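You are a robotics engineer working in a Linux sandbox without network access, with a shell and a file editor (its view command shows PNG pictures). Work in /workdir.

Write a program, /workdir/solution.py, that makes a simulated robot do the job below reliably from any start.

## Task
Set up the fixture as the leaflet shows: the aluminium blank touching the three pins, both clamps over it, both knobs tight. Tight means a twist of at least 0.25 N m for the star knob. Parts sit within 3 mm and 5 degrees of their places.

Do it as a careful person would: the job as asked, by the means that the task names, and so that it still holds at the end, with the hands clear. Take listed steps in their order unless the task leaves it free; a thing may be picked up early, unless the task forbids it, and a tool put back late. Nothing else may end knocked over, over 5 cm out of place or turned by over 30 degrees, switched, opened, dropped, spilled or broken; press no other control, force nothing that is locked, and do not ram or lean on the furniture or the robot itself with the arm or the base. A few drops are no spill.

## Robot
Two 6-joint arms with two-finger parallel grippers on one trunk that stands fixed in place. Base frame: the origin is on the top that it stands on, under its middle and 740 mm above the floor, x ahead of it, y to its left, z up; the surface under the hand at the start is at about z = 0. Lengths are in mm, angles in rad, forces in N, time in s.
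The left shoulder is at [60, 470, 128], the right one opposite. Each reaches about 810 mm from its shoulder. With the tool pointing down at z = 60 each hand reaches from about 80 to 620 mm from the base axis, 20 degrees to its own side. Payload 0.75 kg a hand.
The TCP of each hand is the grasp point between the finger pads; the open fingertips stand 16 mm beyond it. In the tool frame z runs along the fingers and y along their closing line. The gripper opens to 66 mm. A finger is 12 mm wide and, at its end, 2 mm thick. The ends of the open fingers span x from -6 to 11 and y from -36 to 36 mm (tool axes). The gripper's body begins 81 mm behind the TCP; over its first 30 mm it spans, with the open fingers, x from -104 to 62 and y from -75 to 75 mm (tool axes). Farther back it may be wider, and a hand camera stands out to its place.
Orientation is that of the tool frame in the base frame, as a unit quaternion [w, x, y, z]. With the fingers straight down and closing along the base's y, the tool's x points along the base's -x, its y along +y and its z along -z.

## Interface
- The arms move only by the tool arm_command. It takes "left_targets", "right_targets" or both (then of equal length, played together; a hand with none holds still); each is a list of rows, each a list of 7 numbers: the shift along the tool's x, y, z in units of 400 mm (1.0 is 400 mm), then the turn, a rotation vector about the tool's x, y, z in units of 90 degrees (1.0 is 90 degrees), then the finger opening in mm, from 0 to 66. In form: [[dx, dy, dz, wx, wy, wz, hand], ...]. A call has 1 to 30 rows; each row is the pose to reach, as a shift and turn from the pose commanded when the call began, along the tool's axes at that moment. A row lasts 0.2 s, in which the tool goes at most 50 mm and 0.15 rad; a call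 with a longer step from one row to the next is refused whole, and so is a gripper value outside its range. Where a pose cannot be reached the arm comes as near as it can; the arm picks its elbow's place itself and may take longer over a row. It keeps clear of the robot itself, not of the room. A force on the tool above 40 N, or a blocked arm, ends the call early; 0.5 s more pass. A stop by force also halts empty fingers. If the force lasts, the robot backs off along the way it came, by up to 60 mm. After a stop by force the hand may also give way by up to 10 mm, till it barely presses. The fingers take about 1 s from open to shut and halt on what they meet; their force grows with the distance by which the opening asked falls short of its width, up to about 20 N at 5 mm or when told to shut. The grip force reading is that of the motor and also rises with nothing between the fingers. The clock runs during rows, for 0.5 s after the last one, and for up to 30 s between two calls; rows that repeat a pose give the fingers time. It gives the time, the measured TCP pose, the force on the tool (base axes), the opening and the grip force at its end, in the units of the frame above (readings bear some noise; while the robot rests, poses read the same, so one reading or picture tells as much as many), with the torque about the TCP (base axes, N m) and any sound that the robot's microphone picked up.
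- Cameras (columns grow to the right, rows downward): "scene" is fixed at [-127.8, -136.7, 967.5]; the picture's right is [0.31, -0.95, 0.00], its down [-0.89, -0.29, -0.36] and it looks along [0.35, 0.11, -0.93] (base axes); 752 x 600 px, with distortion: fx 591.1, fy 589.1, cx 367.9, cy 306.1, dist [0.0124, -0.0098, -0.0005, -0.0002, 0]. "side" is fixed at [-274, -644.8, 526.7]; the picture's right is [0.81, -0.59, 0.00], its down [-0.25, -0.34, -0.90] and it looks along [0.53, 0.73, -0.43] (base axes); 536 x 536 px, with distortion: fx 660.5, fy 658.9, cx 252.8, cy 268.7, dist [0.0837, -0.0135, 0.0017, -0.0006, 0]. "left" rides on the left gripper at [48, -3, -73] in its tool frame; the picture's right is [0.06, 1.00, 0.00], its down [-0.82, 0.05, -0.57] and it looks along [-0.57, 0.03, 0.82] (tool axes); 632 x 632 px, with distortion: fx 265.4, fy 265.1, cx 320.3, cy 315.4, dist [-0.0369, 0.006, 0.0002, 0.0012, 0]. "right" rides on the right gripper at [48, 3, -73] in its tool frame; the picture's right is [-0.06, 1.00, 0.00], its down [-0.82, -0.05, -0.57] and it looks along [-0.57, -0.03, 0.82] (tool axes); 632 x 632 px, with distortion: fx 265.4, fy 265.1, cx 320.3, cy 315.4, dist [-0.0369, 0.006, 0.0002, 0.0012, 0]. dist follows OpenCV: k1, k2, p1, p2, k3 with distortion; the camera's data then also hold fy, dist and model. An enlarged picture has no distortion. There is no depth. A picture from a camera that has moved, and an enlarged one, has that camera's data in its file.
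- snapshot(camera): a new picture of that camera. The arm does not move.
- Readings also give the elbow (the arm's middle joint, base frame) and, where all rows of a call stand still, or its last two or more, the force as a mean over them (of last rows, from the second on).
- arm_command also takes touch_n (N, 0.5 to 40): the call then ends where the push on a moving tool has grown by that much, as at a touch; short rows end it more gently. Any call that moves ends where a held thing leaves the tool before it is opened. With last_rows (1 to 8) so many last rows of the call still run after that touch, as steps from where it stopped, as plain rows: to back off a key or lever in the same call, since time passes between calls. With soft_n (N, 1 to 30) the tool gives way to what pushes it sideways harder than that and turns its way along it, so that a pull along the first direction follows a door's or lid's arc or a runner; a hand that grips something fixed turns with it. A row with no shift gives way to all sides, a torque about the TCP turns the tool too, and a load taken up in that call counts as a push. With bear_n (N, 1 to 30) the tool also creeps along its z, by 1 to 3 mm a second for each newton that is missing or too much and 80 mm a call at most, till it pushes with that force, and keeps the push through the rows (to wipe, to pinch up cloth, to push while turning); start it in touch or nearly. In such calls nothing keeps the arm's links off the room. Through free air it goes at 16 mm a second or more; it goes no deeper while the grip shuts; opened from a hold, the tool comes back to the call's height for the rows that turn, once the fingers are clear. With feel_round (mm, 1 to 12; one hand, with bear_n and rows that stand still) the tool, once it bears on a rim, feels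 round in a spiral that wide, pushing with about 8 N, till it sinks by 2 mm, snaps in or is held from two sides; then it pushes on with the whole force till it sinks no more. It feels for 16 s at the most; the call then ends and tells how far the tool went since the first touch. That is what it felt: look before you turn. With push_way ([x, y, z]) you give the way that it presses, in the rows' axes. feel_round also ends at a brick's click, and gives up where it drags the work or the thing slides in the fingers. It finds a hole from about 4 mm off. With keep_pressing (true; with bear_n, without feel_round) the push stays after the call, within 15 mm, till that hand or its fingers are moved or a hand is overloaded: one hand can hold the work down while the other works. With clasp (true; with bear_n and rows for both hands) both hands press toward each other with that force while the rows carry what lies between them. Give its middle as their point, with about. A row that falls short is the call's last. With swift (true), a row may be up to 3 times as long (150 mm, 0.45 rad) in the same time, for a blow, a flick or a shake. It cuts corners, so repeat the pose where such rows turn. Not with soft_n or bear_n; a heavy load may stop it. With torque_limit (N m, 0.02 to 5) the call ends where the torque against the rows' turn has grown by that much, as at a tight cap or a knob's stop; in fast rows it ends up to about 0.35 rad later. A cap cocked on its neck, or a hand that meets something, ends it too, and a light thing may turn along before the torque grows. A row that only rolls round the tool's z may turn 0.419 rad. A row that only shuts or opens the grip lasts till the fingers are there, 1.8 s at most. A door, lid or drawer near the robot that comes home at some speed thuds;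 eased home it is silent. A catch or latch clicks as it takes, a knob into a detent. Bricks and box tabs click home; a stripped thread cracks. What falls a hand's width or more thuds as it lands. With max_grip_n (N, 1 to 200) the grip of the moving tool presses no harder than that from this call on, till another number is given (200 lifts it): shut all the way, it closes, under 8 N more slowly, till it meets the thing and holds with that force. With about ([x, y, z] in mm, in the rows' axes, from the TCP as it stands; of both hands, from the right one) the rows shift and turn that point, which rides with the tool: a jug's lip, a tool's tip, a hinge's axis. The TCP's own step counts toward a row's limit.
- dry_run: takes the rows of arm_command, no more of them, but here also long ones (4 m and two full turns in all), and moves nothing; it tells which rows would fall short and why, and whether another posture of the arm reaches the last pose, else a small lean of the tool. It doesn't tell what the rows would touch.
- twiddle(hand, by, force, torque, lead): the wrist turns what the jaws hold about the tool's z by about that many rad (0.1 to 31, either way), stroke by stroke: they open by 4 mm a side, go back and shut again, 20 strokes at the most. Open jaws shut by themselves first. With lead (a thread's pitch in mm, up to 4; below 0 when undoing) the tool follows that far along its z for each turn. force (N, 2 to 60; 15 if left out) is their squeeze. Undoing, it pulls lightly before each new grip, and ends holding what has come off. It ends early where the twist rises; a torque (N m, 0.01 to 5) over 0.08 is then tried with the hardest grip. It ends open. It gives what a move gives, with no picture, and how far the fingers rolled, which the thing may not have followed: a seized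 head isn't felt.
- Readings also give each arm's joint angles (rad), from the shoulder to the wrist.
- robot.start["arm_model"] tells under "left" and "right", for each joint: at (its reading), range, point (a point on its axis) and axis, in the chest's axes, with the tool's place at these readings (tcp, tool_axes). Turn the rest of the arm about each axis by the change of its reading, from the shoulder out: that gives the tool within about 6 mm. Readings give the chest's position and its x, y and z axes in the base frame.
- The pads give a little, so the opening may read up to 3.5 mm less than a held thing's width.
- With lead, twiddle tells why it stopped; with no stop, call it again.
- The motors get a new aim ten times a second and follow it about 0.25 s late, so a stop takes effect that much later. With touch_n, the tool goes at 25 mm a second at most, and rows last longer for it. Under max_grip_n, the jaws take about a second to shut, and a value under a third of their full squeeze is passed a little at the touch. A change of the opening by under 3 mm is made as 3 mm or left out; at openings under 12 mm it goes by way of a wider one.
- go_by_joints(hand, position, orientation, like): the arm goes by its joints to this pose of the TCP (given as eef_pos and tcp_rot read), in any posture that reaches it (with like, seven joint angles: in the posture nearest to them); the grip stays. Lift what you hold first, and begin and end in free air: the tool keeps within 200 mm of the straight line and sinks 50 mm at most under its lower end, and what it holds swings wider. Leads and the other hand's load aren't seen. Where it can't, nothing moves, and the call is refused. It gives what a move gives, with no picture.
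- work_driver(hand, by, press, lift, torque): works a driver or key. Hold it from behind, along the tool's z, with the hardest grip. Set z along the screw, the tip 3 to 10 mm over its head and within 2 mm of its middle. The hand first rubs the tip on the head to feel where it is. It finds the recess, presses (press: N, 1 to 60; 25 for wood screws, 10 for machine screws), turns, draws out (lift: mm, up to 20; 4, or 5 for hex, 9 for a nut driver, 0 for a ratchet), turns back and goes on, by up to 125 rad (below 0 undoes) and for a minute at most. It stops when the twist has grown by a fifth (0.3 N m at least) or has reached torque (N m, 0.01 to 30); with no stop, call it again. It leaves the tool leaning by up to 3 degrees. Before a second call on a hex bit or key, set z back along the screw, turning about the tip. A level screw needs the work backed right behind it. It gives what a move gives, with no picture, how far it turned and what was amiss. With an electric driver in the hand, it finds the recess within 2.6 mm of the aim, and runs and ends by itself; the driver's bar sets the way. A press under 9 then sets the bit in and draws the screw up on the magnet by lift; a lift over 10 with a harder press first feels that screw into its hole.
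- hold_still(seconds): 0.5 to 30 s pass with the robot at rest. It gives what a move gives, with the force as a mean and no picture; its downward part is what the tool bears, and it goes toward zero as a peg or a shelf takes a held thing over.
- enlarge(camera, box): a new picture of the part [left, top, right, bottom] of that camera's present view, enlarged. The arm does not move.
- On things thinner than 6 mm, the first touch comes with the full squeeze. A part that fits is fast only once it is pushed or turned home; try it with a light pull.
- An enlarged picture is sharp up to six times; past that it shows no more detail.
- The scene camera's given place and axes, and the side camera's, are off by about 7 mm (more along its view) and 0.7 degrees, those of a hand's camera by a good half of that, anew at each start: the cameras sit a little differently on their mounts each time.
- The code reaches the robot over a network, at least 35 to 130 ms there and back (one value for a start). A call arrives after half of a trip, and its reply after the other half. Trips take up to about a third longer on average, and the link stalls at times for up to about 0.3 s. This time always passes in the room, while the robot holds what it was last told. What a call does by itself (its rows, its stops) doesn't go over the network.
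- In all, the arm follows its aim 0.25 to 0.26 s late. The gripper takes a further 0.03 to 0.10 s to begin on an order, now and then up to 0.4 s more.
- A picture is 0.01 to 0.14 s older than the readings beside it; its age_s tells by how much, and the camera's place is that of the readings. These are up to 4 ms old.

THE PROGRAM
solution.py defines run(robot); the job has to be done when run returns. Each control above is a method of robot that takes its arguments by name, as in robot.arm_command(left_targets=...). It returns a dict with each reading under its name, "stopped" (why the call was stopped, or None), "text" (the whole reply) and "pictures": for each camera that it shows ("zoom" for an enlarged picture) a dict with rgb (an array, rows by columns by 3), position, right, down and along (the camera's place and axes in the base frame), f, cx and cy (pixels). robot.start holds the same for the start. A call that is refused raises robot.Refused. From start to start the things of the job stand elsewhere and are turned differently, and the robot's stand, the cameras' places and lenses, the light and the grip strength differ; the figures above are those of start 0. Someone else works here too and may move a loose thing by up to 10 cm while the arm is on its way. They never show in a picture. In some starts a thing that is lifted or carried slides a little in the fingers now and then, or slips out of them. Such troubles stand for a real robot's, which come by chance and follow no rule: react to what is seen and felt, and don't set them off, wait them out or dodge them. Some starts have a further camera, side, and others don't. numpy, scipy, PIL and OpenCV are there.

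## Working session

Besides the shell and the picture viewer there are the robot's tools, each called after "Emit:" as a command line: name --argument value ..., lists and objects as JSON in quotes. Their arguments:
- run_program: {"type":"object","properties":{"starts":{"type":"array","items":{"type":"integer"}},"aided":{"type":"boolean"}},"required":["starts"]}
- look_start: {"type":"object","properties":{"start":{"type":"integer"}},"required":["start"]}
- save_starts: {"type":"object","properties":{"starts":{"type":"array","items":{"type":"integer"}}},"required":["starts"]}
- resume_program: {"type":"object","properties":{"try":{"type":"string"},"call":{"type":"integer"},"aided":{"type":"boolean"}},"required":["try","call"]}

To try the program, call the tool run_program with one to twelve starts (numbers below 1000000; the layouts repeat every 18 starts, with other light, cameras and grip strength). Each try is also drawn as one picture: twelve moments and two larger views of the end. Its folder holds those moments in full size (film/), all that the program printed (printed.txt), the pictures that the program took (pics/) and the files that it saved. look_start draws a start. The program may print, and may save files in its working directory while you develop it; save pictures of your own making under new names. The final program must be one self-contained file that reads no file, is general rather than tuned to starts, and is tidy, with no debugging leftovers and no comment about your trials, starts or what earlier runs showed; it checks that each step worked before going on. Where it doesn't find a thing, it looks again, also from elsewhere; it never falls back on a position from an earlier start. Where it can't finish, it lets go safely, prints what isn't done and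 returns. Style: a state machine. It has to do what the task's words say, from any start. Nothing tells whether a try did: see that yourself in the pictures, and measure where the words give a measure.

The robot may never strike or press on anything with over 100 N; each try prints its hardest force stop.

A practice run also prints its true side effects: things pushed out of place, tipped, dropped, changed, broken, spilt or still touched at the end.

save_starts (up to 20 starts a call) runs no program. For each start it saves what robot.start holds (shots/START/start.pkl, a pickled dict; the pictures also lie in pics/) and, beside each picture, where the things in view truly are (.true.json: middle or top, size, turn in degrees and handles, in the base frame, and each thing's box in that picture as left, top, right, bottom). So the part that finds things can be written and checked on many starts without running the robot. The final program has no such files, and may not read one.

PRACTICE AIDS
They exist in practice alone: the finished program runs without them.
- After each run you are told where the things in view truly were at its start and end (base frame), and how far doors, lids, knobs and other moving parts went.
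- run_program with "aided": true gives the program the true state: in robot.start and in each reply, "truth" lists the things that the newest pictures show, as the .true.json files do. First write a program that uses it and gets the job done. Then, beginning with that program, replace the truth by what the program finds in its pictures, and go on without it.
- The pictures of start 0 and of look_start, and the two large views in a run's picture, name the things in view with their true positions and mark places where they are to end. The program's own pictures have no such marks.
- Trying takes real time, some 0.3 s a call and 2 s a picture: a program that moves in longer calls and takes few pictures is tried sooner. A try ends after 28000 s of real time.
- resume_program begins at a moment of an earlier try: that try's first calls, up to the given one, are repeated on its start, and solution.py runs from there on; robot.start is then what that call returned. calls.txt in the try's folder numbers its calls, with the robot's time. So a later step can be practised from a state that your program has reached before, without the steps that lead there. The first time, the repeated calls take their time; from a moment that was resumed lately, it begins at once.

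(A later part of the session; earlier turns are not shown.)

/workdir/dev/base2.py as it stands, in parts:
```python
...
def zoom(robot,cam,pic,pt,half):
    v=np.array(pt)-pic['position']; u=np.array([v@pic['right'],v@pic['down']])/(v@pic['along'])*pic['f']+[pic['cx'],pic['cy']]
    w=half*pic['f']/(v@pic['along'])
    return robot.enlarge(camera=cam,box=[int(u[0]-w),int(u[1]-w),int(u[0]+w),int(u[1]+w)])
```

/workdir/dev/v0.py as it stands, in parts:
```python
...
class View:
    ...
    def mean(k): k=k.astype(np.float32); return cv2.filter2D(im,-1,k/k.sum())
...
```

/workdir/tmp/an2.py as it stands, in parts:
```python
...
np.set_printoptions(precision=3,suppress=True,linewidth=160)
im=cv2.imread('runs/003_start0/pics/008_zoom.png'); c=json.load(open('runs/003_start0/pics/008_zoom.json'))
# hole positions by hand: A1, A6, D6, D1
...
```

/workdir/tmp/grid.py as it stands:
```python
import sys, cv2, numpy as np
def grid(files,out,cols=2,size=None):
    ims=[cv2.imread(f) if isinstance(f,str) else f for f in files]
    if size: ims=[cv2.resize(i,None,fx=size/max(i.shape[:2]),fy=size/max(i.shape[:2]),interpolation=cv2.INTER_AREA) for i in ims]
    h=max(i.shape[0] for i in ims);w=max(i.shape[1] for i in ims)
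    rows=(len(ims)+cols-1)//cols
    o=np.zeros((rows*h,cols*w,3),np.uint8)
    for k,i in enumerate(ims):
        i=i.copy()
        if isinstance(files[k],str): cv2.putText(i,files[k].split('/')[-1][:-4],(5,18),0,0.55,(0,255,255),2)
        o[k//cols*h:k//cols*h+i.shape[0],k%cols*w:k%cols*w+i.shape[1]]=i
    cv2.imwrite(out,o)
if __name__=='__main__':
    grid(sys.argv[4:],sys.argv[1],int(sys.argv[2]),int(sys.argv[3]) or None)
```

```bash
cd /workdir; D=$(ls -d runs/*/ | tail -1); grep -v '^right_\|^chest' $D/out.txt | cut -c1-420; ls $D/pics/*.png | xargs -n1 basename | tr '\n' ' '; python3 tmp/grid.py tmp/a.png 3 0 $(ls $D/pics/*zoom.png | head -6); python3 tmp/grid.py tmp/b.png 4 470 $(ls $D/pics/*left.png | tail -n +2) $(ls $D/pics/*zoom.png | tail -4)
```

```text
{'stopped': None, 'text': 'every row is in reach', 'every row is in reach': '', 'pictures': {}}
left hand would fall short: row 1, 2 (row 1: joint 5 at its end (1 is at the shoulder); short by 77.0 mm and 0.0 rad; no clear posture reaches the last pose from here)
left hand would fall short: row 2 (row 2: the arm would meet the robot's body; short by 30.0 mm and 0.0 rad; no clear posture reaches the last pose from here; it does with the tool turned by [-0.367, 0.367, 0.0] rad about the base axes)
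right cmd [ 300. -450.  280.] err [-1.3  0.6 -0.2] [ 0.8   0.23 -0.11] [4.19, 1.03, 3.37] None
left cmd [250.  50. 250.] err [ 0.8 -0.1  0.1] [ 0.26 -0.25 -0.2 ] [-2.99, 6.41, -3.14] None
left cmd [250.  50. 250.] err [ 0.8 -0.2  0.1] [ 0.26 -0.25 -0.2 ] [-0.59, 1.81, -0.27] None
left cmd [250.  50. 250.] err [0.5 0.4 0.5] [ 0.36 -0.2  -0.1 ] [-3.38, 7.09, -3.67] None
left cmd [250.  50. 250.] err [ 0.7  0.2 -0.1] [ 0.29 -0.21  0.26] [-2.53, 5.58, -2.27] None
left cmd [250.  50. 250.] err [ 0.8 -0.2 -0.1] [ 0.15 -0.29  0.26] [-1.4, 3.37, -1.58] None
left cmd [250.  50. 250.] err [ 1.3 -0.9 -0.2] [ 0.04 -0.25  0.26] [1.16, -1.88, 1.8] None
left cmd [150. 170. 120.] err [ 3.1 -1.9 -1.8] [ 0.34 -0.23 -0.23] [2.49, -5.31, -0.46] None
left cmd [150. 170. 120.] err [ 3.  -1.7 -1.9] [ 0.34 -0.23 -0.23] [2.47, -5.59, 0.08] None
66 65.9 0.0
left cmd [150. 170. 120.] err [ 3.  -1.8 -1.9] [ 0.23 -0.23 -0.23] [2.3, -5.45, 0.09] None
50 50.0 0.1
left cmd [150. 170. 120.] err [ 2.9 -1.9 -1.9] [ 0.11 -0.23 -0.23] [2.39, -5.37, 0.15] None
36 35.9 0.1
left cmd [150. 170. 120.] err [ 2.6 -0.9 -1.9] [ 0.46 -0.23 -0.23] [1.27, -1.63, -0.79] None
24 24.1 0.1
left cmd [150. 170. 120.] err [ 2.6 -1.1 -1.8] [ 0.34 -0.23 -0.23] [1.46, -2.98, -0.41] None
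16 15.9 0.1
left cmd [150. 170. 120.] err [ 2.6 -1.3 -1.8] [ 0.23 -0.34 -0.23] [1.43, -3.23, -0.31] None
0 0.0 16.3
left cmd [150. 170.  30.] err [ 3.3 -4.7  3.4] [-0.8  -0.46 -0.23] [0.78, -0.85, 2.16] None
left cmd [150. 170.   0.] err [ 3.1 -3.4 15.6] [-0.8  -0.46 -0.34] [0.2, 0.5, 1.6] stopped in row 8 (left hand): the force on the tool changed by as much as was asked; the commanded pose now lies on the row's line, as far along as the tool got
time_s: 40.7
left_eef_pos: [153.1, 166.6, 15.6]
left_tcp_rot: [0.004, 0.003, 1.0, -0.007]
left_force: [0.2, 0.5, 1.6]
left_moment: [-0.06, 0.01, 0.03]
left_grip_width: 0.0
left_grasp_force: 15.7
left_joint angles: [1.276, 0.115, 0.0, 2.201, -0.005, 0.808, 1.274]
left_elbow: [86.9, 380.0, 419.1]
left joints allow a turn about the tool's z of: [4.189, -1.745]
stopped in row 8 (left hand): the force on the tool changed by as much as was asked; the commanded pose now lies on the row's line, as far along as the tool got
every row is in reach
[153.1, 166.6, 15.6] [-0.13, -0.29, -0.17]
[151.6, 172.0, 39.6] [0.53, 0.04, -3.91]
[150.9, 172.0, 118.8] [0.42, 0.73, -3.05]
time_s: 46.5
left_eef_pos: [247.0, 74.6, 82.6]
left_tcp_rot: [-0.005, 0.0, 1.0, 0.011]
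left_force: [-3.3, 6.8, -1.1]
left_moment: [-0.03, -0.03, 0.03]
left_grip_width: 65.9
left_grasp_force: 0.0
left_joint angles: [1.129, 0.361, 0.0, 1.569, 0.0, 1.237, 1.127]
left_elbow: [129.0, 324.0, 388.0]
left cmd [240.  70.  90.] err [  1.2   2.8 -10.6] [ 1.26  0.57 -0.11] [2.56, -4.2, 0.01] None
000_left.png 000_right.png 000_scene.png 000_side.png 008_zoom.png 010_zoom.png 011_zoom.png 016_zoom.png 018_zoom.png 019_zoom.png 023_left.png 025_left.png 028_left.png 030_left.png 032_left.png 035_left.png 036_zoom.png 047_left.png 048_zoom.png 049_zoom.png 050_zoom.png 
```

View /workdir/tmp/a.png

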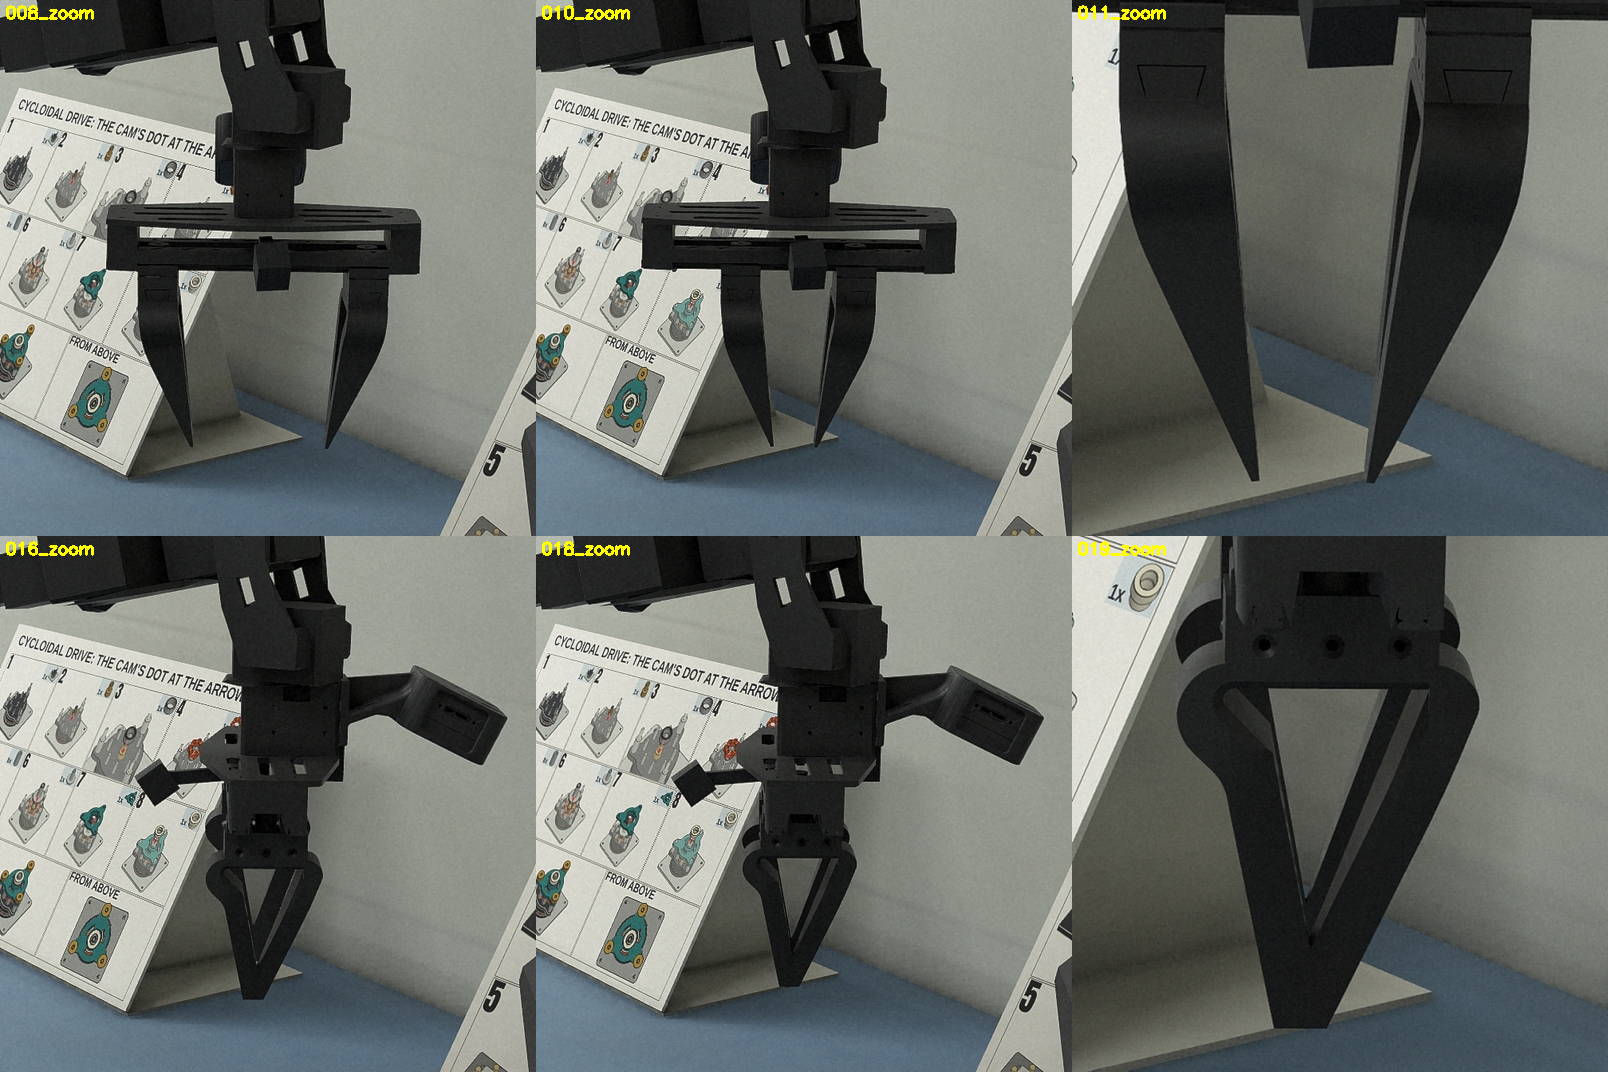

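View /workdir/tmp/b.png

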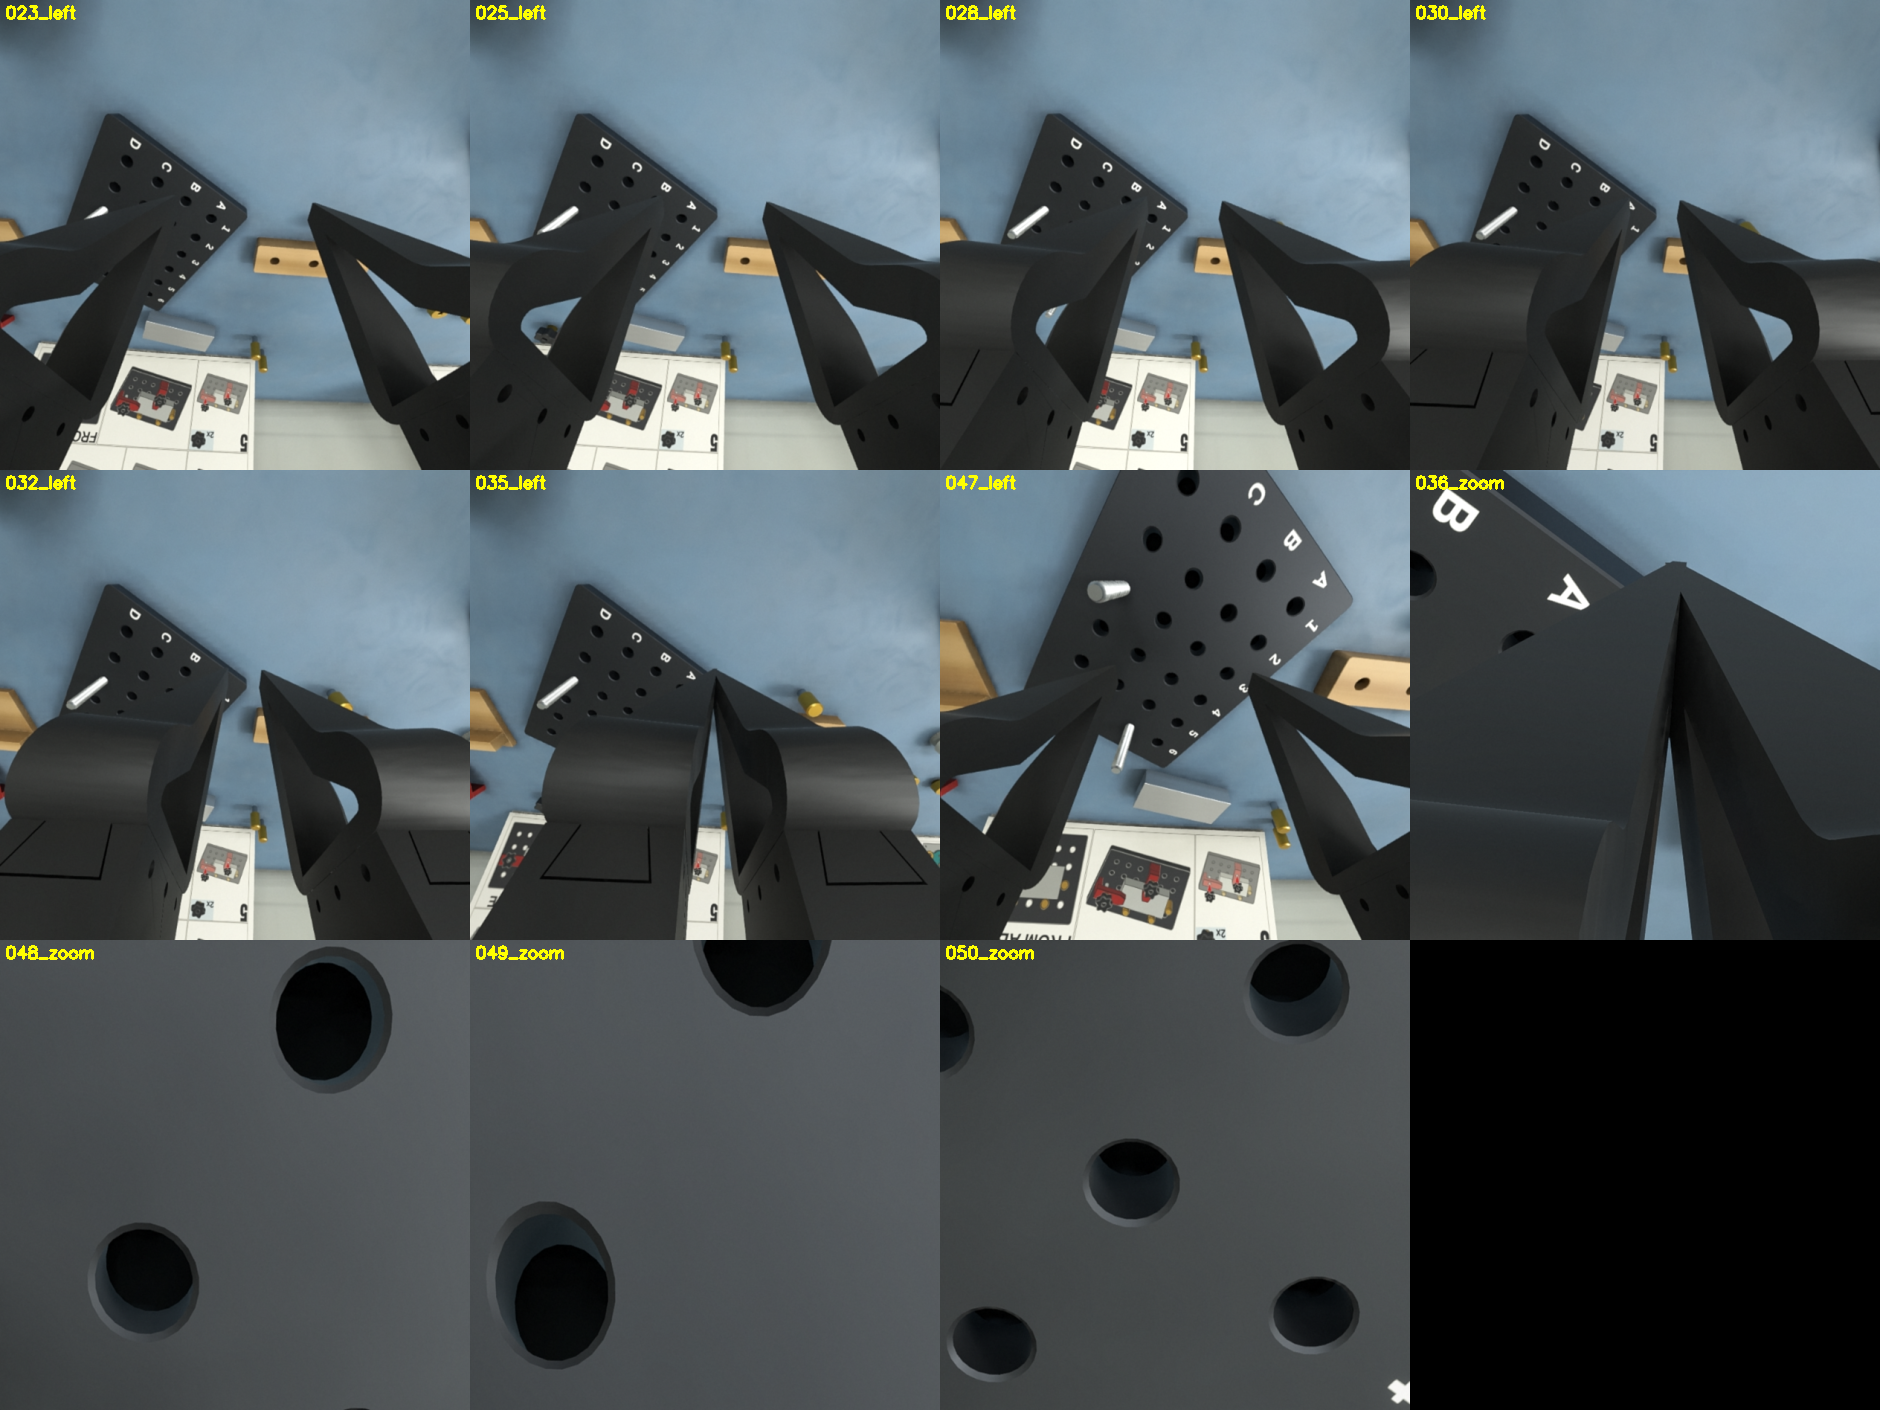

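```bash
cd /workdir; df -h . | tail -1; mkdir -p src; cat > src/10_geometry.py <<'EOF'
# ---------------------------------------------------------------- geometry
# Poses are 4 x 4 matrices; lengths are in mm, angles in rad.

X, Y, Z = np.eye(3)
DEG = math.pi / 180


def turn(vector):
    """The rotation matrix of a rotation vector."""
    return cv2.Rodrigues(np.asarray(vector, float))[0]


def turn_vector(matrix):
    return Rotation.from_matrix(matrix).as_rotvec()


def pose(place=(0, 0, 0), rotation=np.eye(3)):
    result = np.eye(4)
    result[:3, :3], result[:3, 3] = rotation, place
    return result


def level(x, y, z, yaw):
    return pose((x, y, z), turn(Z * yaw))


def inverse(T):
    return pose(-T[:3, :3].T @ T[:3, 3], T[:3, :3].T)


def carry(T, points):
    return np.asarray(points, float) @ T[:3, :3].T + T[:3, 3]


def moved(T, step):
    """T shifted by step[:3] and turned about its own origin by step[3:], both in the outer axes."""
    return pose(T[:3, 3] + step[:3], turn(step[3:]) @ T[:3, :3])


def shifted(T, shift):
    return pose(T[:3, 3] + shift, T[:3, :3])


def step_between(A, B):
    """The step with moved(A, step) == B."""
    return np.r_[B[:3, 3] - A[:3, 3], turn_vector(B[:3, :3] @ A[:3, :3].T)]


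def yaw_of(T):
    return math.atan2(T[1, 0] - T[0, 1], T[0, 0] + T[1, 1])


def wrap(angle, period=2 * math.pi):
    return (angle + period / 2) % period - period / 2


def length(vector):
    return np.linalg.norm(vector, axis=-1)


def unit(vector):
    return vector / (length(vector)[..., None] + 1e-12)


def angle_between(a, b):
    return math.acos(np.clip(unit(a) @ unit(b), -1, 1))


def swing(a, b):
    """The least rotation that takes direction a to direction b."""
    return turn(unit(np.cross(a, b)) * angle_between(a, b))


def spread(xy, z, tilt, yaw):
    """Standard deviations of a pose, from mm and degrees."""
    return np.array([xy, xy, z, tilt * DEG, tilt * DEG, yaw * DEG])


def ring(radius, z, count=24):
    angles = np.arange(count) * 2 * math.pi / count
    return np.c_[radius * np.cos(angles), radius * np.sin(angles), np.full(count, float(z))]


def oblong(x0, x1, y0, y1, z):
    return np.array([[x0, y0, z], [x1, y0, z], [x1, y1, z], [x0, y1, z]], float)


class Solid:
    """A body made of stacks of counter-clockwise outlines, each stack from the bottom up."""

    def __init__(self, *stacks):
        corners, self.faces = [], []
        for stack in stacks:
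            count = len(stack[0])
            ids = len(corners) + np.arange(len(stack) * count).reshape(-1, count)
            corners += list(np.concatenate(stack))
            self.faces += [ids[0, ::-1], ids[-1]]
            self.faces += [np.array([low[k - 1], low[k], high[k], high[k - 1]])
                           for low, high in zip(ids, ids[1:]) for k in range(count)]
        self.corners = np.array(corners)
        polygons = [self.corners[face] for face in self.faces]
        self.middles = np.array([p.mean(0) for p in polygons])
        self.normals = unit(np.array([np.cross(p, np.roll(p, -1, 0)).sum(0) for p in polygons]))
        owner = {(a, b): k for k, face in enumerate(self.faces) for a, b in zip(face, np.roll(face, -1))}
        self.edges = np.array([(a, b, k, owner[b, a]) for (a, b), k in owner.items()])

    def facing(self, eye):
        return ((eye - self.middles) * self.normals).sum(1) > 0

    def contour(self, eye, spacing):
        """Points on the edges between faces seen and unseen from the eye, and their tangents."""
        seen = self.facing(eye)
        edges = self.edges[seen[self.edges[:, 2]] & ~seen[self.edges[:, 3]]]
        return along_edges(self.corners[edges[:, 0]], self.corners[edges[:, 1]], spacing)

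    def paint(self, mask, pixels, eye):
        """Fills the body's silhouette into the mask, given the pixels of its corners."""
        fixed = np.round(np.clip(pixels, -1e4, 1e4) * 16).astype(np.int32)
        for k in np.nonzero(self.facing(eye))[0]:
            cv2.fillPoly(mask, [fixed[self.faces[k]]], 1, shift=4)
        return mask


def along_edges(starts, ends, spacing):
    counts = np.maximum(1, np.round(length(ends - starts) / spacing)).astype(int)
    which = np.repeat(np.arange(len(counts)), counts)
    share = (np.arange(counts.sum()) - (np.cumsum(counts) - counts)[which] + 0.5) / counts[which]
    run = (ends - starts)[which]
    return starts[which] + share[:, None] * run, unit(run)


def along_loop(loop, spacing):
    return along_edges(loop, np.roll(loop, -1, 0), spacing)
EOF
cat > src/00_head.py <<'EOF'
import math

import cv2
import numpy as np
from scipy.spatial.transform import Rotation
EOF
cat > tmp/dims.py <<'EOF'
import sys,json
exec(open('src/00_head.py').read()+open('src/10_geometry.py').read())
from scipy.optimize import least_squares
np.set_printoptions(precision=2,suppress=True,linewidth=160)
def cam(f):
    c=json.load(open(f+'.json')); R=np.array([c['right'],c['down'],c['along']]); p=np.array(c['position'])
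    def pr(P): v=(P-p)@R.T; return v[...,:2]/v[...,2:]*c['f']+[c['cx'],c['cy']]
    def on(px,z):
        d=np.c_[(np.array(px,float)-[c['cx'],c['cy']])/c['f'],np.ones(len(px))]@R; return p+d*((z-p[2])/d[:,2])[:,None]
    return pr,on,p
D='runs/003_start0/pics/'
# knob star outline from above
im=cv2.imread(D+'009_zoom.png'); pr,on,p=cam(D+'009_zoom')
c=on([[1230/2-0,401]],22)[0]; print(c)
g=np.arange(-25,25,0.1); XX,YY=np.meshgrid(g,g)
px=pr(np.stack([XX+c[0],c[1]-YY,0*XX+22],-1)).astype(np.float32)
o=cv2.remap(im,px[...,0],px[...,1],cv2.INTER_CUBIC); o=(255*(o/255.)**0.5).astype(np.uint8)
th=np.linspace(0,2*np.pi,200)
for r,col in ((16.6+2.4*np.cos(6*(th-33*DEG)),(0,255,0)),(5+0*th,(0,255,0))):
    cv2.polylines(o,[np.int32(np.c_[250+9.85*r*np.cos(th),250-9.85*r*np.sin(th)])],True,col)
T=level(402,-211,0,176*DEG)@pose((0,0,0),turn(Y*18.4*DEG))
c=on([[513,140]],28)[0]
g2=np.arange(-35,55,0.1); XX,YY=np.meshgrid(g2,g)
px=pr(np.stack([XX,-YY,0*XX],-1)@T[:3,:3].T+c).astype(np.float32)
o2=cv2.remap(im,px[...,0],px[...,1],cv2.INTER_CUBIC)
for x in range(-30,55,5): cv2.line(o2,(int(350+9.85*x),0),(int(350+9.85*x),130),(0,255,255)); cv2.putText(o2,str(x),(int(350+9.85*x),20),0,0.4,(0,255,255))
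for y in range(-15,16,1): cv2.line(o2,(800,int(250-9.85*y)),(830+(y%5==0)*30,int(250-9.85*y)),(0,255,255))
cv2.circle(o2,(350,250),int(4.5*9.85),(0,255,0))
a=cv2.resize(cv2.imread(D+'013_zoom.png')[120:370,160:380],None,fx=2,fy=2,interpolation=cv2.INTER_CUBIC)
pr,on,p=cam(D+'013_zoom'); c=on([[221,355]],0)[0]
for r,z in ((4,0),(5,1),(8,12),(8,35.5),(6.5,37)):
    cv2.polylines(a,[np.int32(((pr(ring(r,z,48)+c)-[160,120])*2+.5)*16)],True,(0,0,255),1,cv2.LINE_AA,4)
cv2.imwrite('tmp/a.png',np.hstack([o,o2,a]))
EOF
python3 tmp/dims.py
```

```text
/dev/vda        252G  1.8G   80G   3% /
[ 310.92 -256.47   22.  ]
```

View /workdir/tmp/a.png

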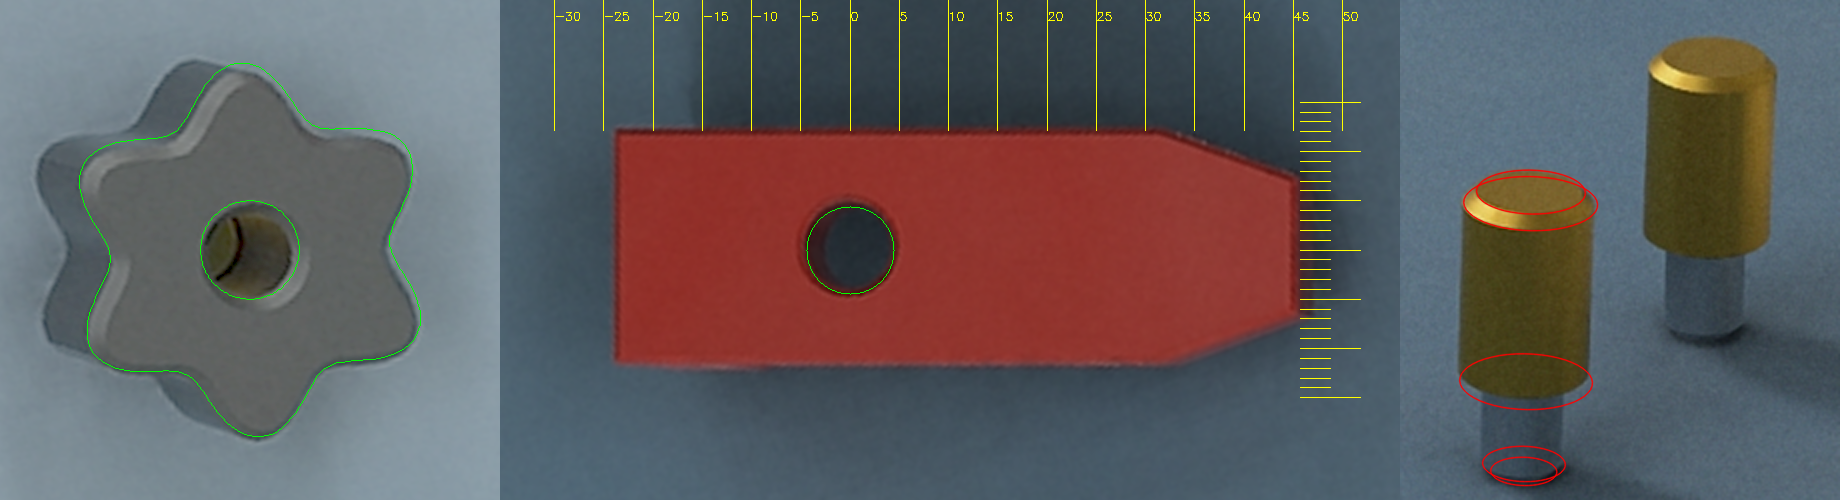

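```bash
cd /workdir; cat > src/20_things.py <<'EOF'
# ---------------------------------------------------------------- the things of the job
# The plate's frame lies in the middle of its top face: x runs from column 1 to 6, y from row D to A.

PLATE_HALF = np.array([102.0, 73.0])
PLATE_HEIGHT = 14.0
STUD_HEIGHT = 50.0
SHANK = 13.0
BLANK_HALF = np.array([54.0, 26.0, 10.0])
CLAMP_HEIGHT = 32.0
KNOB_HEIGHT = 22.0


def hole(name):
    return np.array([30.0 * int(name[1]) - 105, 45 - 30.0 * "ABCD".index(name[0]), 0])


PIN_HOLES = ("A2", "A4", "B1")
STUDS = {"D3": 90 * DEG, "B6": 180 * DEG}           # with the way that the clamp's nose points
HOLES = np.array([hole(row + column) for row in "ABCD" for column in "123456" if row + column not in STUDS])
LABELS = np.array([hole("A" + column) + 19.5 * Y for column in "123456"]
                  + [hole(row + "1") - 18 * X for row in "ABCD"])
BLANK_SEAT = pose((hole("B1")[0] + 8 + BLANK_HALF[0], hole("A2")[1] - 8 - BLANK_HALF[1], BLANK_HALF[2]))

LIGHT = np.array([0.33, 0.34, 0.33])                # weights of red, green and blue that make an edge
DARK = np.array([0.0, -0.3, -0.7])


def star(inset, z):
    angles = np.arange(48) * math.pi / 24
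    radii = 16.6 + 2.4 * np.cos(6 * angles) - inset
    return np.c_[radii * np.cos(angles), radii * np.sin(angles), np.full(48, float(z))]


def strap(inset, z):
    side = np.array([[-24 + inset, 12 - inset], [32, 12 - inset], [46 - inset, 7 - 0.7 * inset]])
    return np.c_[np.r_[side * [1, -1], side[::-1]], np.full(6, float(z))]


def slab(z):
    corners = [[1, 1], [-1, 1], [-1, -1], [1, -1]] * (PLATE_HALF - 6)
    arcs = ring(6, z, 12)
    return np.concatenate([arcs[np.arange(3 * k, 3 * k + 4) % 12] + [*c, 0] for k, c in enumerate(corners)])


def rod(*steps):
    return [ring(radius, z) for radius, z in steps]


class Kind:
    """A kind of part: its shape, how it shows in a picture and the ways in which it can lie."""

    def __init__(self, name, stacks, shown, colour, period, rests=(), rims=()):
        self.name, self.colour, self.period = name, np.asarray(colour, float), period
        self.body, self.shown = Solid(*stacks), Solid(*shown)
        self.rims = [loop[::-1] for loop in rims]
        self.middle = (self.shown.corners.min(0) + self.shown.corners.max(0)) / 2
        self.rests = {}
        for rest, up in dict(rests).items():
            rotation = swing(unit(np.array(up, float)), Z) if up[2] > -1 else turn(Y * math.pi)
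            self.rests[rest] = shifted(pose(rotation=rotation), [*-(rotation @ self.middle)[:2], 0])
            self.rests[rest][2, 3] = -carry(pose(rotation=rotation), self.body.corners)[:, 2].min()

    def lying(self, rest, x, y, yaw):
        return level(x, y, 0, yaw) @ self.rests[rest]


PIN_HEAD = rod((8, SHANK), (8, 35.5), (6.5, 37))
PIN = Kind("pin", [rod((4, 0), (5, 1), (5, SHANK)), PIN_HEAD], [PIN_HEAD], (0.6, 0.4, -1), 0,
           {"upright": (0, 0, 1), "side": (1, 0, 0)})

BLANK_BOX = [oblong(-54, 54, -26, 26, z) for z in (-10, 10)]
BLANK = Kind("blank", [BLANK_BOX], [[oblong(-54, 54, -26, 26, z) for z in (9.7, 9.8)]], (1, 0, 0), math.pi,
             {"upright": (0, 0, 1)})

CLAMP_PARTS = [[oblong(-24, -14, -12, 12, z) for z in (0, 20)],
               [strap(0.6, 20), strap(0, 20.6), strap(0, 31.4), strap(0.6, CLAMP_HEIGHT)]]
CLAMP = Kind("clamp", CLAMP_PARTS, CLAMP_PARTS, (1, -0.6, -0.4), 2 * math.pi,
             {"upright": (-20, 0, 59.4), "left side": (0, 1, 0), "right side": (0, -1, 0),
              "back": (0, 0, -1), "heel": (1, 0, 0)})

KNOB_STAR = [star(1, 10), star(0, 11), star(0, 21), star(1, KNOB_HEIGHT)]
KNOB = Kind("knob", [rod((10, 0), (10, 10)), KNOB_STAR], [KNOB_STAR], DARK, math.pi / 3,
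            {"upright": (0, 0, 1), "back": (0, 0, -1), "side": (0, 1, 0)}, [ring(4.5, 21)])

PLATE_SLAB = [slab(-PLATE_HEIGHT), slab(-0.8), slab(0) * [*(1 - 0.8 / PLATE_HALF), 1]]
PLATE = Kind("plate", [PLATE_SLAB], [PLATE_SLAB], DARK, 2 * math.pi,
             rims=[ring(5.2, -0.6, 16) + place for place in HOLES])
STUD_RODS = Solid(*[[loop + hole(name) for loop in rod((4, 0), (4, STUD_HEIGHT))] for name in STUDS])

# A finger from its root to its tip, in the tool frame: z, least and most x, and how far its inner
# and its outer face stand out from the opening.
FINGER = np.array([[-70, -20, 20, 7.0, 26.0], [-52, -25, 26, 6.5, 25.5], [-45, -28, 29.5, 6.0, 25.5],
                   [-36, -24, 27, 5.0, 24.5], [-29, -21, 19.5, 4.3, 22.5], [16, 0.5, 10.5, 0.0, 1.5]])


def fingers(opening):
    half = opening / 2
    return Solid([oblong(x0, x1, half + inner, half + outer, z) for z, x0, x1, inner, outer in FINGER],
                 [oblong(x0, x1, -half - outer, -half - inner, z) for z, x0, x1, inner, outer in FINGER])
EOF
cat > src/30_view.py <<'EOF'
# ---------------------------------------------------------------- pictures

class View:
    """A picture and its camera. `hidden` marks the pixels that known things cover."""

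    def __init__(self, picture, camera=None):
        self.rgb = np.asarray(picture["rgb"], np.float32)
        self.focal = np.array([picture["f"], picture.get("fy", picture["f"])])
        self.centre = np.array([picture["cx"], picture["cy"]])
        self.dist = np.array(picture.get("dist", np.zeros(5)), float)
        self.matrix = np.array([[self.focal[0], 0, self.centre[0]], [0, self.focal[1], self.centre[1]], [0, 0, 1]])
        self.camera = stated_camera(picture) if camera is None else camera
        self.hidden = np.zeros(self.rgb.shape[:2], np.uint8)

    def project(self, points):
        local = carry(inverse(self.camera), points)
        x, y = np.moveaxis(local[..., :2] / np.maximum(local[..., 2:], 1), -1, 0)
        k1, k2, p1, p2, k3 = self.dist
        r = np.minimum(x * x + y * y, 3.0)
        gain = 1 + r * (k1 + r * (k2 + r * k3))
        bent = [x * gain + 2 * p1 * x * y + p2 * (r + 2 * x * x), y * gain + p1 * (r + 2 * y * y) + 2 * p2 * x * y]
        return np.stack(bent, -1) * self.focal + self.centre

    def eye(self, T):
        """The camera's place in the frame T."""
        return carry(inverse(T), self.camera[:3, 3])

    def scale(self, point):
        """Pixels to the mm at that point."""
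        return self.focal[0] / max(carry(inverse(self.camera), point)[2], 20)

    def silhouette(self, solid, T):
        return solid.paint(np.zeros_like(self.hidden), self.project(carry(T, solid.corners)), self.eye(T))

    def hide(self, solid, T, margin=0.8):
        size = 2 * math.ceil(margin * self.scale(T[:3, 3])) + 1
        self.hidden |= cv2.dilate(self.silhouette(solid, T), np.ones((size, size), np.uint8))

    def colours(self, pixels):
        """The colours at an array of pixels of shape (rows, columns, 2); NaN where nothing is seen."""
        pixels = np.clip(pixels, -1e4, 1e4).astype(np.float32)
        rgb = cv2.remap(self.rgb, pixels, None, cv2.INTER_LINEAR, borderMode=cv2.BORDER_REPLICATE)
        rgb[cv2.remap(self.hidden, pixels, None, cv2.INTER_NEAREST, borderValue=1) > 0] = np.nan
        return rgb

    def chart(self, centre, half, z):
        """The picture as seen from straight above on the plane at height z, a pixel to the mm."""
        x, y = np.meshgrid(centre[0] + np.arange(-half, half + 1.0), centre[1] + np.arange(-half, half + 1.0))
        return self.colours(self.project(np.stack([x, y, np.full_like(x, z)], -1)))


def stated_camera(picture):
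    axes = np.array([picture["right"], picture["down"], picture["along"]]).T
    return pose(picture["position"], Rotation.from_matrix(axes).as_matrix())


class Sighting:
    """Where a thing was seen, the share of its edges that showed there, and the pose's weight matrix."""

    def __init__(self, T, score, weight, count):
        self.pose, self.score, self.weight, self.count = T, score, weight, count


def outline(view, kind, T):
    """The part's edges that the view should show: points, tangents and colour weights."""
    eye, spacing = view.eye(T), max(1.0, 3 / view.scale(T[:3, 3]))
    points, tangents = kind.shown.contour(eye, spacing)
    pixels, normals = edge_pixels(view, T, points, tangents)
    beyond = (pixels + 2.5 * normals).astype(np.float32)[None]
    outer = cv2.remap(view.silhouette(kind.shown, T), beyond, None, cv2.INTER_NEAREST)[0] == 0
    pieces = [(points[outer], tangents[outer], kind.colour)]
    pieces += [(*along_loop(loop, spacing), LIGHT) for loop in kind.rims
               if unit(eye - loop.mean(0))[2] > 0.5]
    return [np.concatenate(column) for column in zip(*[(p, t, np.tile(c, (len(p), 1))) for p, t, c in pieces])]


def edge_pixels(view, T, points, tangents):
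    """The pixels of edge points, and the edges' outward normals in the picture."""
    pixels = view.project(carry(T, points))
    along = unit(view.project(carry(T, points + 0.05 * tangents)) - pixels)
    return pixels, along[:, ::-1] * [-1, 1]


def seek_edges(view, pixels, normals, colours, reach):
    """How far along its normal each edge lies from where it was expected, and how strong it is."""
    step = max(0.5, reach / 8)
    count = math.ceil(reach / step) + 1
    offsets = np.arange(-count - 2, count + 3) * step
    lines = pixels[:, None] + normals[:, None] * offsets[:, None]
    aside = normals[:, None, ::-1] * [-1, 1]
    profile = sum((view.colours(lines + k * aside) * colours[:, None]).sum(-1) for k in (-1, 0, 1)) / 3
    seen = np.isfinite(profile[:, count:count + 5]).all(1)
    drop = np.nan_to_num(profile[:, :-4] + profile[:, 1:-3] - profile[:, 3:-1] - profile[:, 4:]) / 2
    offsets = offsets[2:-2]
    inner = drop[:, 1:-1]
    peaks = inner * (inner >= drop[:, :-2]) * (inner >= drop[:, 2:])
    best = np.argmax(peaks * np.exp(-0.7 * (offsets[1:-1] / reach) ** 2), 1)
    rows = np.arange(len(best))
    before, peak, after = drop[rows, best], drop[rows, best + 1], drop[rows, best + 2]
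    shift = 0.5 * (before - after) / np.minimum(before - 2 * peak + after, -1e-6)
    return offsets[best + 1] + step * np.clip(shift, -1, 1), peaks[rows, best] * seen, seen


def fit(view, kind, start, sigma, reaches=(3, 1.5, 0.8, 0.5), prior=None, edges=outline):
    """Moves the part's model onto its edges in the picture. Its pose is expected within sigma of prior."""
    prior = start if prior is None else prior
    T, score, stiffness, count = start, 0.0, np.zeros((6, 6)), 0
    pull = np.diag(1 / np.asarray(sigma) ** 2)
    for reach in reaches:
        points, tangents, colours = edges(view, kind, T)
        if len(points) < 12:
            return Sighting(T, 0.0, stiffness, 0)
        scale = view.scale(T[:3, 3])
        reach = max(1.5, reach * scale)
        pixels, normals = edge_pixels(view, T, points, tangents)
        offsets, strengths, seen = seek_edges(view, pixels, normals, colours, reach)
        count = int(seen.sum())
        if count < 12:
            return Sighting(T, 0.0, stiffness, count)
        places = carry(T, points)
        slope = np.stack([((view.project(places + 0.01 * axis) - pixels) * normals).sum(1) / 0.01
                          for axis in (X, Y, Z)], 1)
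        jacobian = np.c_[slope, np.cross(places - T[:3, 3], slope)]
        trust = np.clip((strengths - 2.5) / 8, 0, 1) / (0.6 + 0.2 * scale) ** 2
        home, step = step_between(T, prior), np.zeros(6)
        for width in (1.0, 0.7, 0.5, 0.35, 0.3):
            misses = offsets - jacobian @ step
            weights = trust / (1 + (misses / (width * reach)) ** 2) ** 2
            stiffness = jacobian.T @ (jacobian * weights[:, None])
            step = np.linalg.solve(stiffness + pull, jacobian.T @ (weights * offsets) + pull @ home)
        T = moved(T, step)
        near = np.abs(offsets - jacobian @ step) < max(0.8, 0.4 * scale)
        score = float((near & (strengths > 4)).sum() / count)
    return Sighting(T, score, stiffness, count)
EOF
cat > dev/dbg.py <<'EOF'
import glob, json, pickle, os, sys
_src=''.join(open(f).read()+'\n\n' for f in sorted(glob.glob('/workdir/src/*.py')))
open('/workdir/tmp/lib.py','w').write(_src)
exec(compile(_src,'/workdir/tmp/lib.py','exec'))
sys.path.insert(0,'/workdir/tmp'); from grid import grid
np.set_printoptions(precision=2,suppress=True,linewidth=170)
def load_pic(f):
    f=f.replace('.png',''); p=json.load(open(f+'.json')); p['rgb']=cv2.imread(f+'.png')[:,:,::-1].copy(); return p
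def draw(view,items,zoom=1,box=None,gamma=0.75,size=None,edges=outline):
    """items: (kind, T)"""
    if box is None and size:
        px=np.concatenate([view.project(carry(T,k.body.corners)) for k,T in items]); c=(px.min(0)+px.max(0))/2; h=(px.max(0)-px.min(0)).max()*0.62
        box=[c[0]-h,c[1]-h,c[0]+h,c[1]+h]; zoom=size/(2*h)
    if box is None: box=[0,0,view.rgb.shape[1],view.rgb.shape[0]]
    o=np.array(box[:2],float); M=np.array([[zoom,0,-o[0]*zoom],[0,zoom,-o[1]*zoom]])
    im=(255*(view.rgb[:,:,::-1]/255)**gamma).astype(np.uint8)
    im[(view.hidden>0)&(cv2.erode(view.hidden,np.ones((3,3)))==0)]=(255,0,255)
    im=cv2.warpAffine(im,M,(round((box[2]-box[0])*zoom),round((box[3]-box[1])*zoom)),flags=cv2.INTER_CUBIC)
    for k,T in items:
        for p in (view.project(carry(T,edges(view,k,T)[0]))-o)*zoom:
            if np.abs(p).max()<5000: cv2.circle(im,tuple(np.int32(p*16)),14,(0,255,0),-1,cv2.LINE_AA,4)
    return im
def deg(s): s=np.array(s,float); s[3:]/=DEG; return s
EOF
cat > tmp/t1.py <<'EOF'
exec(open('dev/dbg.py').read())
D='runs/003_start0/pics/'
def on(v,px,z):
    d=v.camera[:3,:3]@np.r_[(np.array(px)-v.centre)/v.focal,1]; p=v.camera[:3,3]; return p+d*(z-p[2])/d[2]
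ims=[]
v=View(load_pic(D+'013_zoom')); c=on(v,[221,355],0)
s=fit(v,PIN,pose(c),spread(30,30,3,1)); print('pin',s.score,deg(step_between(pose(c),s.pose))); ims.append(draw(v,[(PIN,s.pose)],size=600))
v=View(load_pic(D+'014_zoom')); c=on(v,[270,234],22); T=level(c[0],c[1],0,-30*DEG)
s=fit(v,KNOB,T,spread(30,30,3,10)); print('knob',s.score,deg(step_between(T,s.pose))); ims.append(draw(v,[(KNOB,s.pose)],size=600))
v=View(load_pic(D+'012_zoom')); T=CLAMP.lying('upright',0,0,23*DEG); c=on(v,[251,188],carry(T,[0,0,32])[2]); T=shifted(T,c-carry(T,[0,0,32]))
s=fit(v,CLAMP,T,spread(30,30,3,10)); print('clamp',s.score,deg(step_between(T,s.pose))); ims.append(draw(v,[(CLAMP,s.pose)],size=600))
v=View(load_pic(D+'025_right')); T=CLAMP.lying('upright',0,0,176*DEG); c=on(v,[321,277],carry(T,[0,0,32])[2]); T=shifted(T,c-carry(T,[0,0,32]))
s=fit(v,CLAMP,T,spread(30,30,5,10)); print('clamp',s.score,deg(step_between(T,s.pose))); ims.append(draw(v,[(CLAMP,s.pose)],size=600))
v=View(load_pic(D+'011_zoom')); T=level(0,0,0,-34*DEG); c=on(v,[100,226],14); T=shifted(T,c-carry(T,hole('A1')))
PLATE.rims0=PLATE.rims
def allrims(view,kind,T):
    P=[along_loop(l,1.5) for l in kind.rims]; p=np.concatenate([a for a,b in P]); return p,np.concatenate([b for a,b in P]),np.tile(LIGHT,(len(p),1))
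s=fit(v,PLATE,T,spread(30,30,2,10),edges=allrims); print('plate',s.score,deg(step_between(T,s.pose))); 
im=draw(v,[(PLATE,s.pose)],zoom=2.24,box=[0,130,536,398])
for n in STUDS: cv2.polylines(im,[np.int32((v.project(carry(s.pose,ring(3.2,STUD_HEIGHT)+hole(n)))-[0,130])*2.24)],True,(0,0,255))
cv2.polylines(im,[np.int32((v.project(carry(s.pose,slab(0)))-[0,130])*2.24)],True,(0,0,255))
cv2.imwrite('tmp/a.png',np.vstack([np.hstack([i[:600,:600] for i in ims[:3]]),np.hstack([ims[3][:600,:600],im[:600,:1200]])]))
EOF
python3 tmp/t1.py
```

```text
pin 1.0 [12.42 15.74 -8.76  0.71 -0.11 -0.15]
knob 0.9782608695652174 [ 7.07  5.47 -5.    0.08 -0.14 -1.02]
clamp 1.0 [ 5.73  7.61 -7.38  0.45  0.14 -0.14]
clamp 0.9758064516129032 [-1.67 -2.6   2.25 -4.08  2.03 -1.37]
plate 0.8977272727272727 [ 2.85  4.04 -2.13  0.06  0.36  0.24]
```

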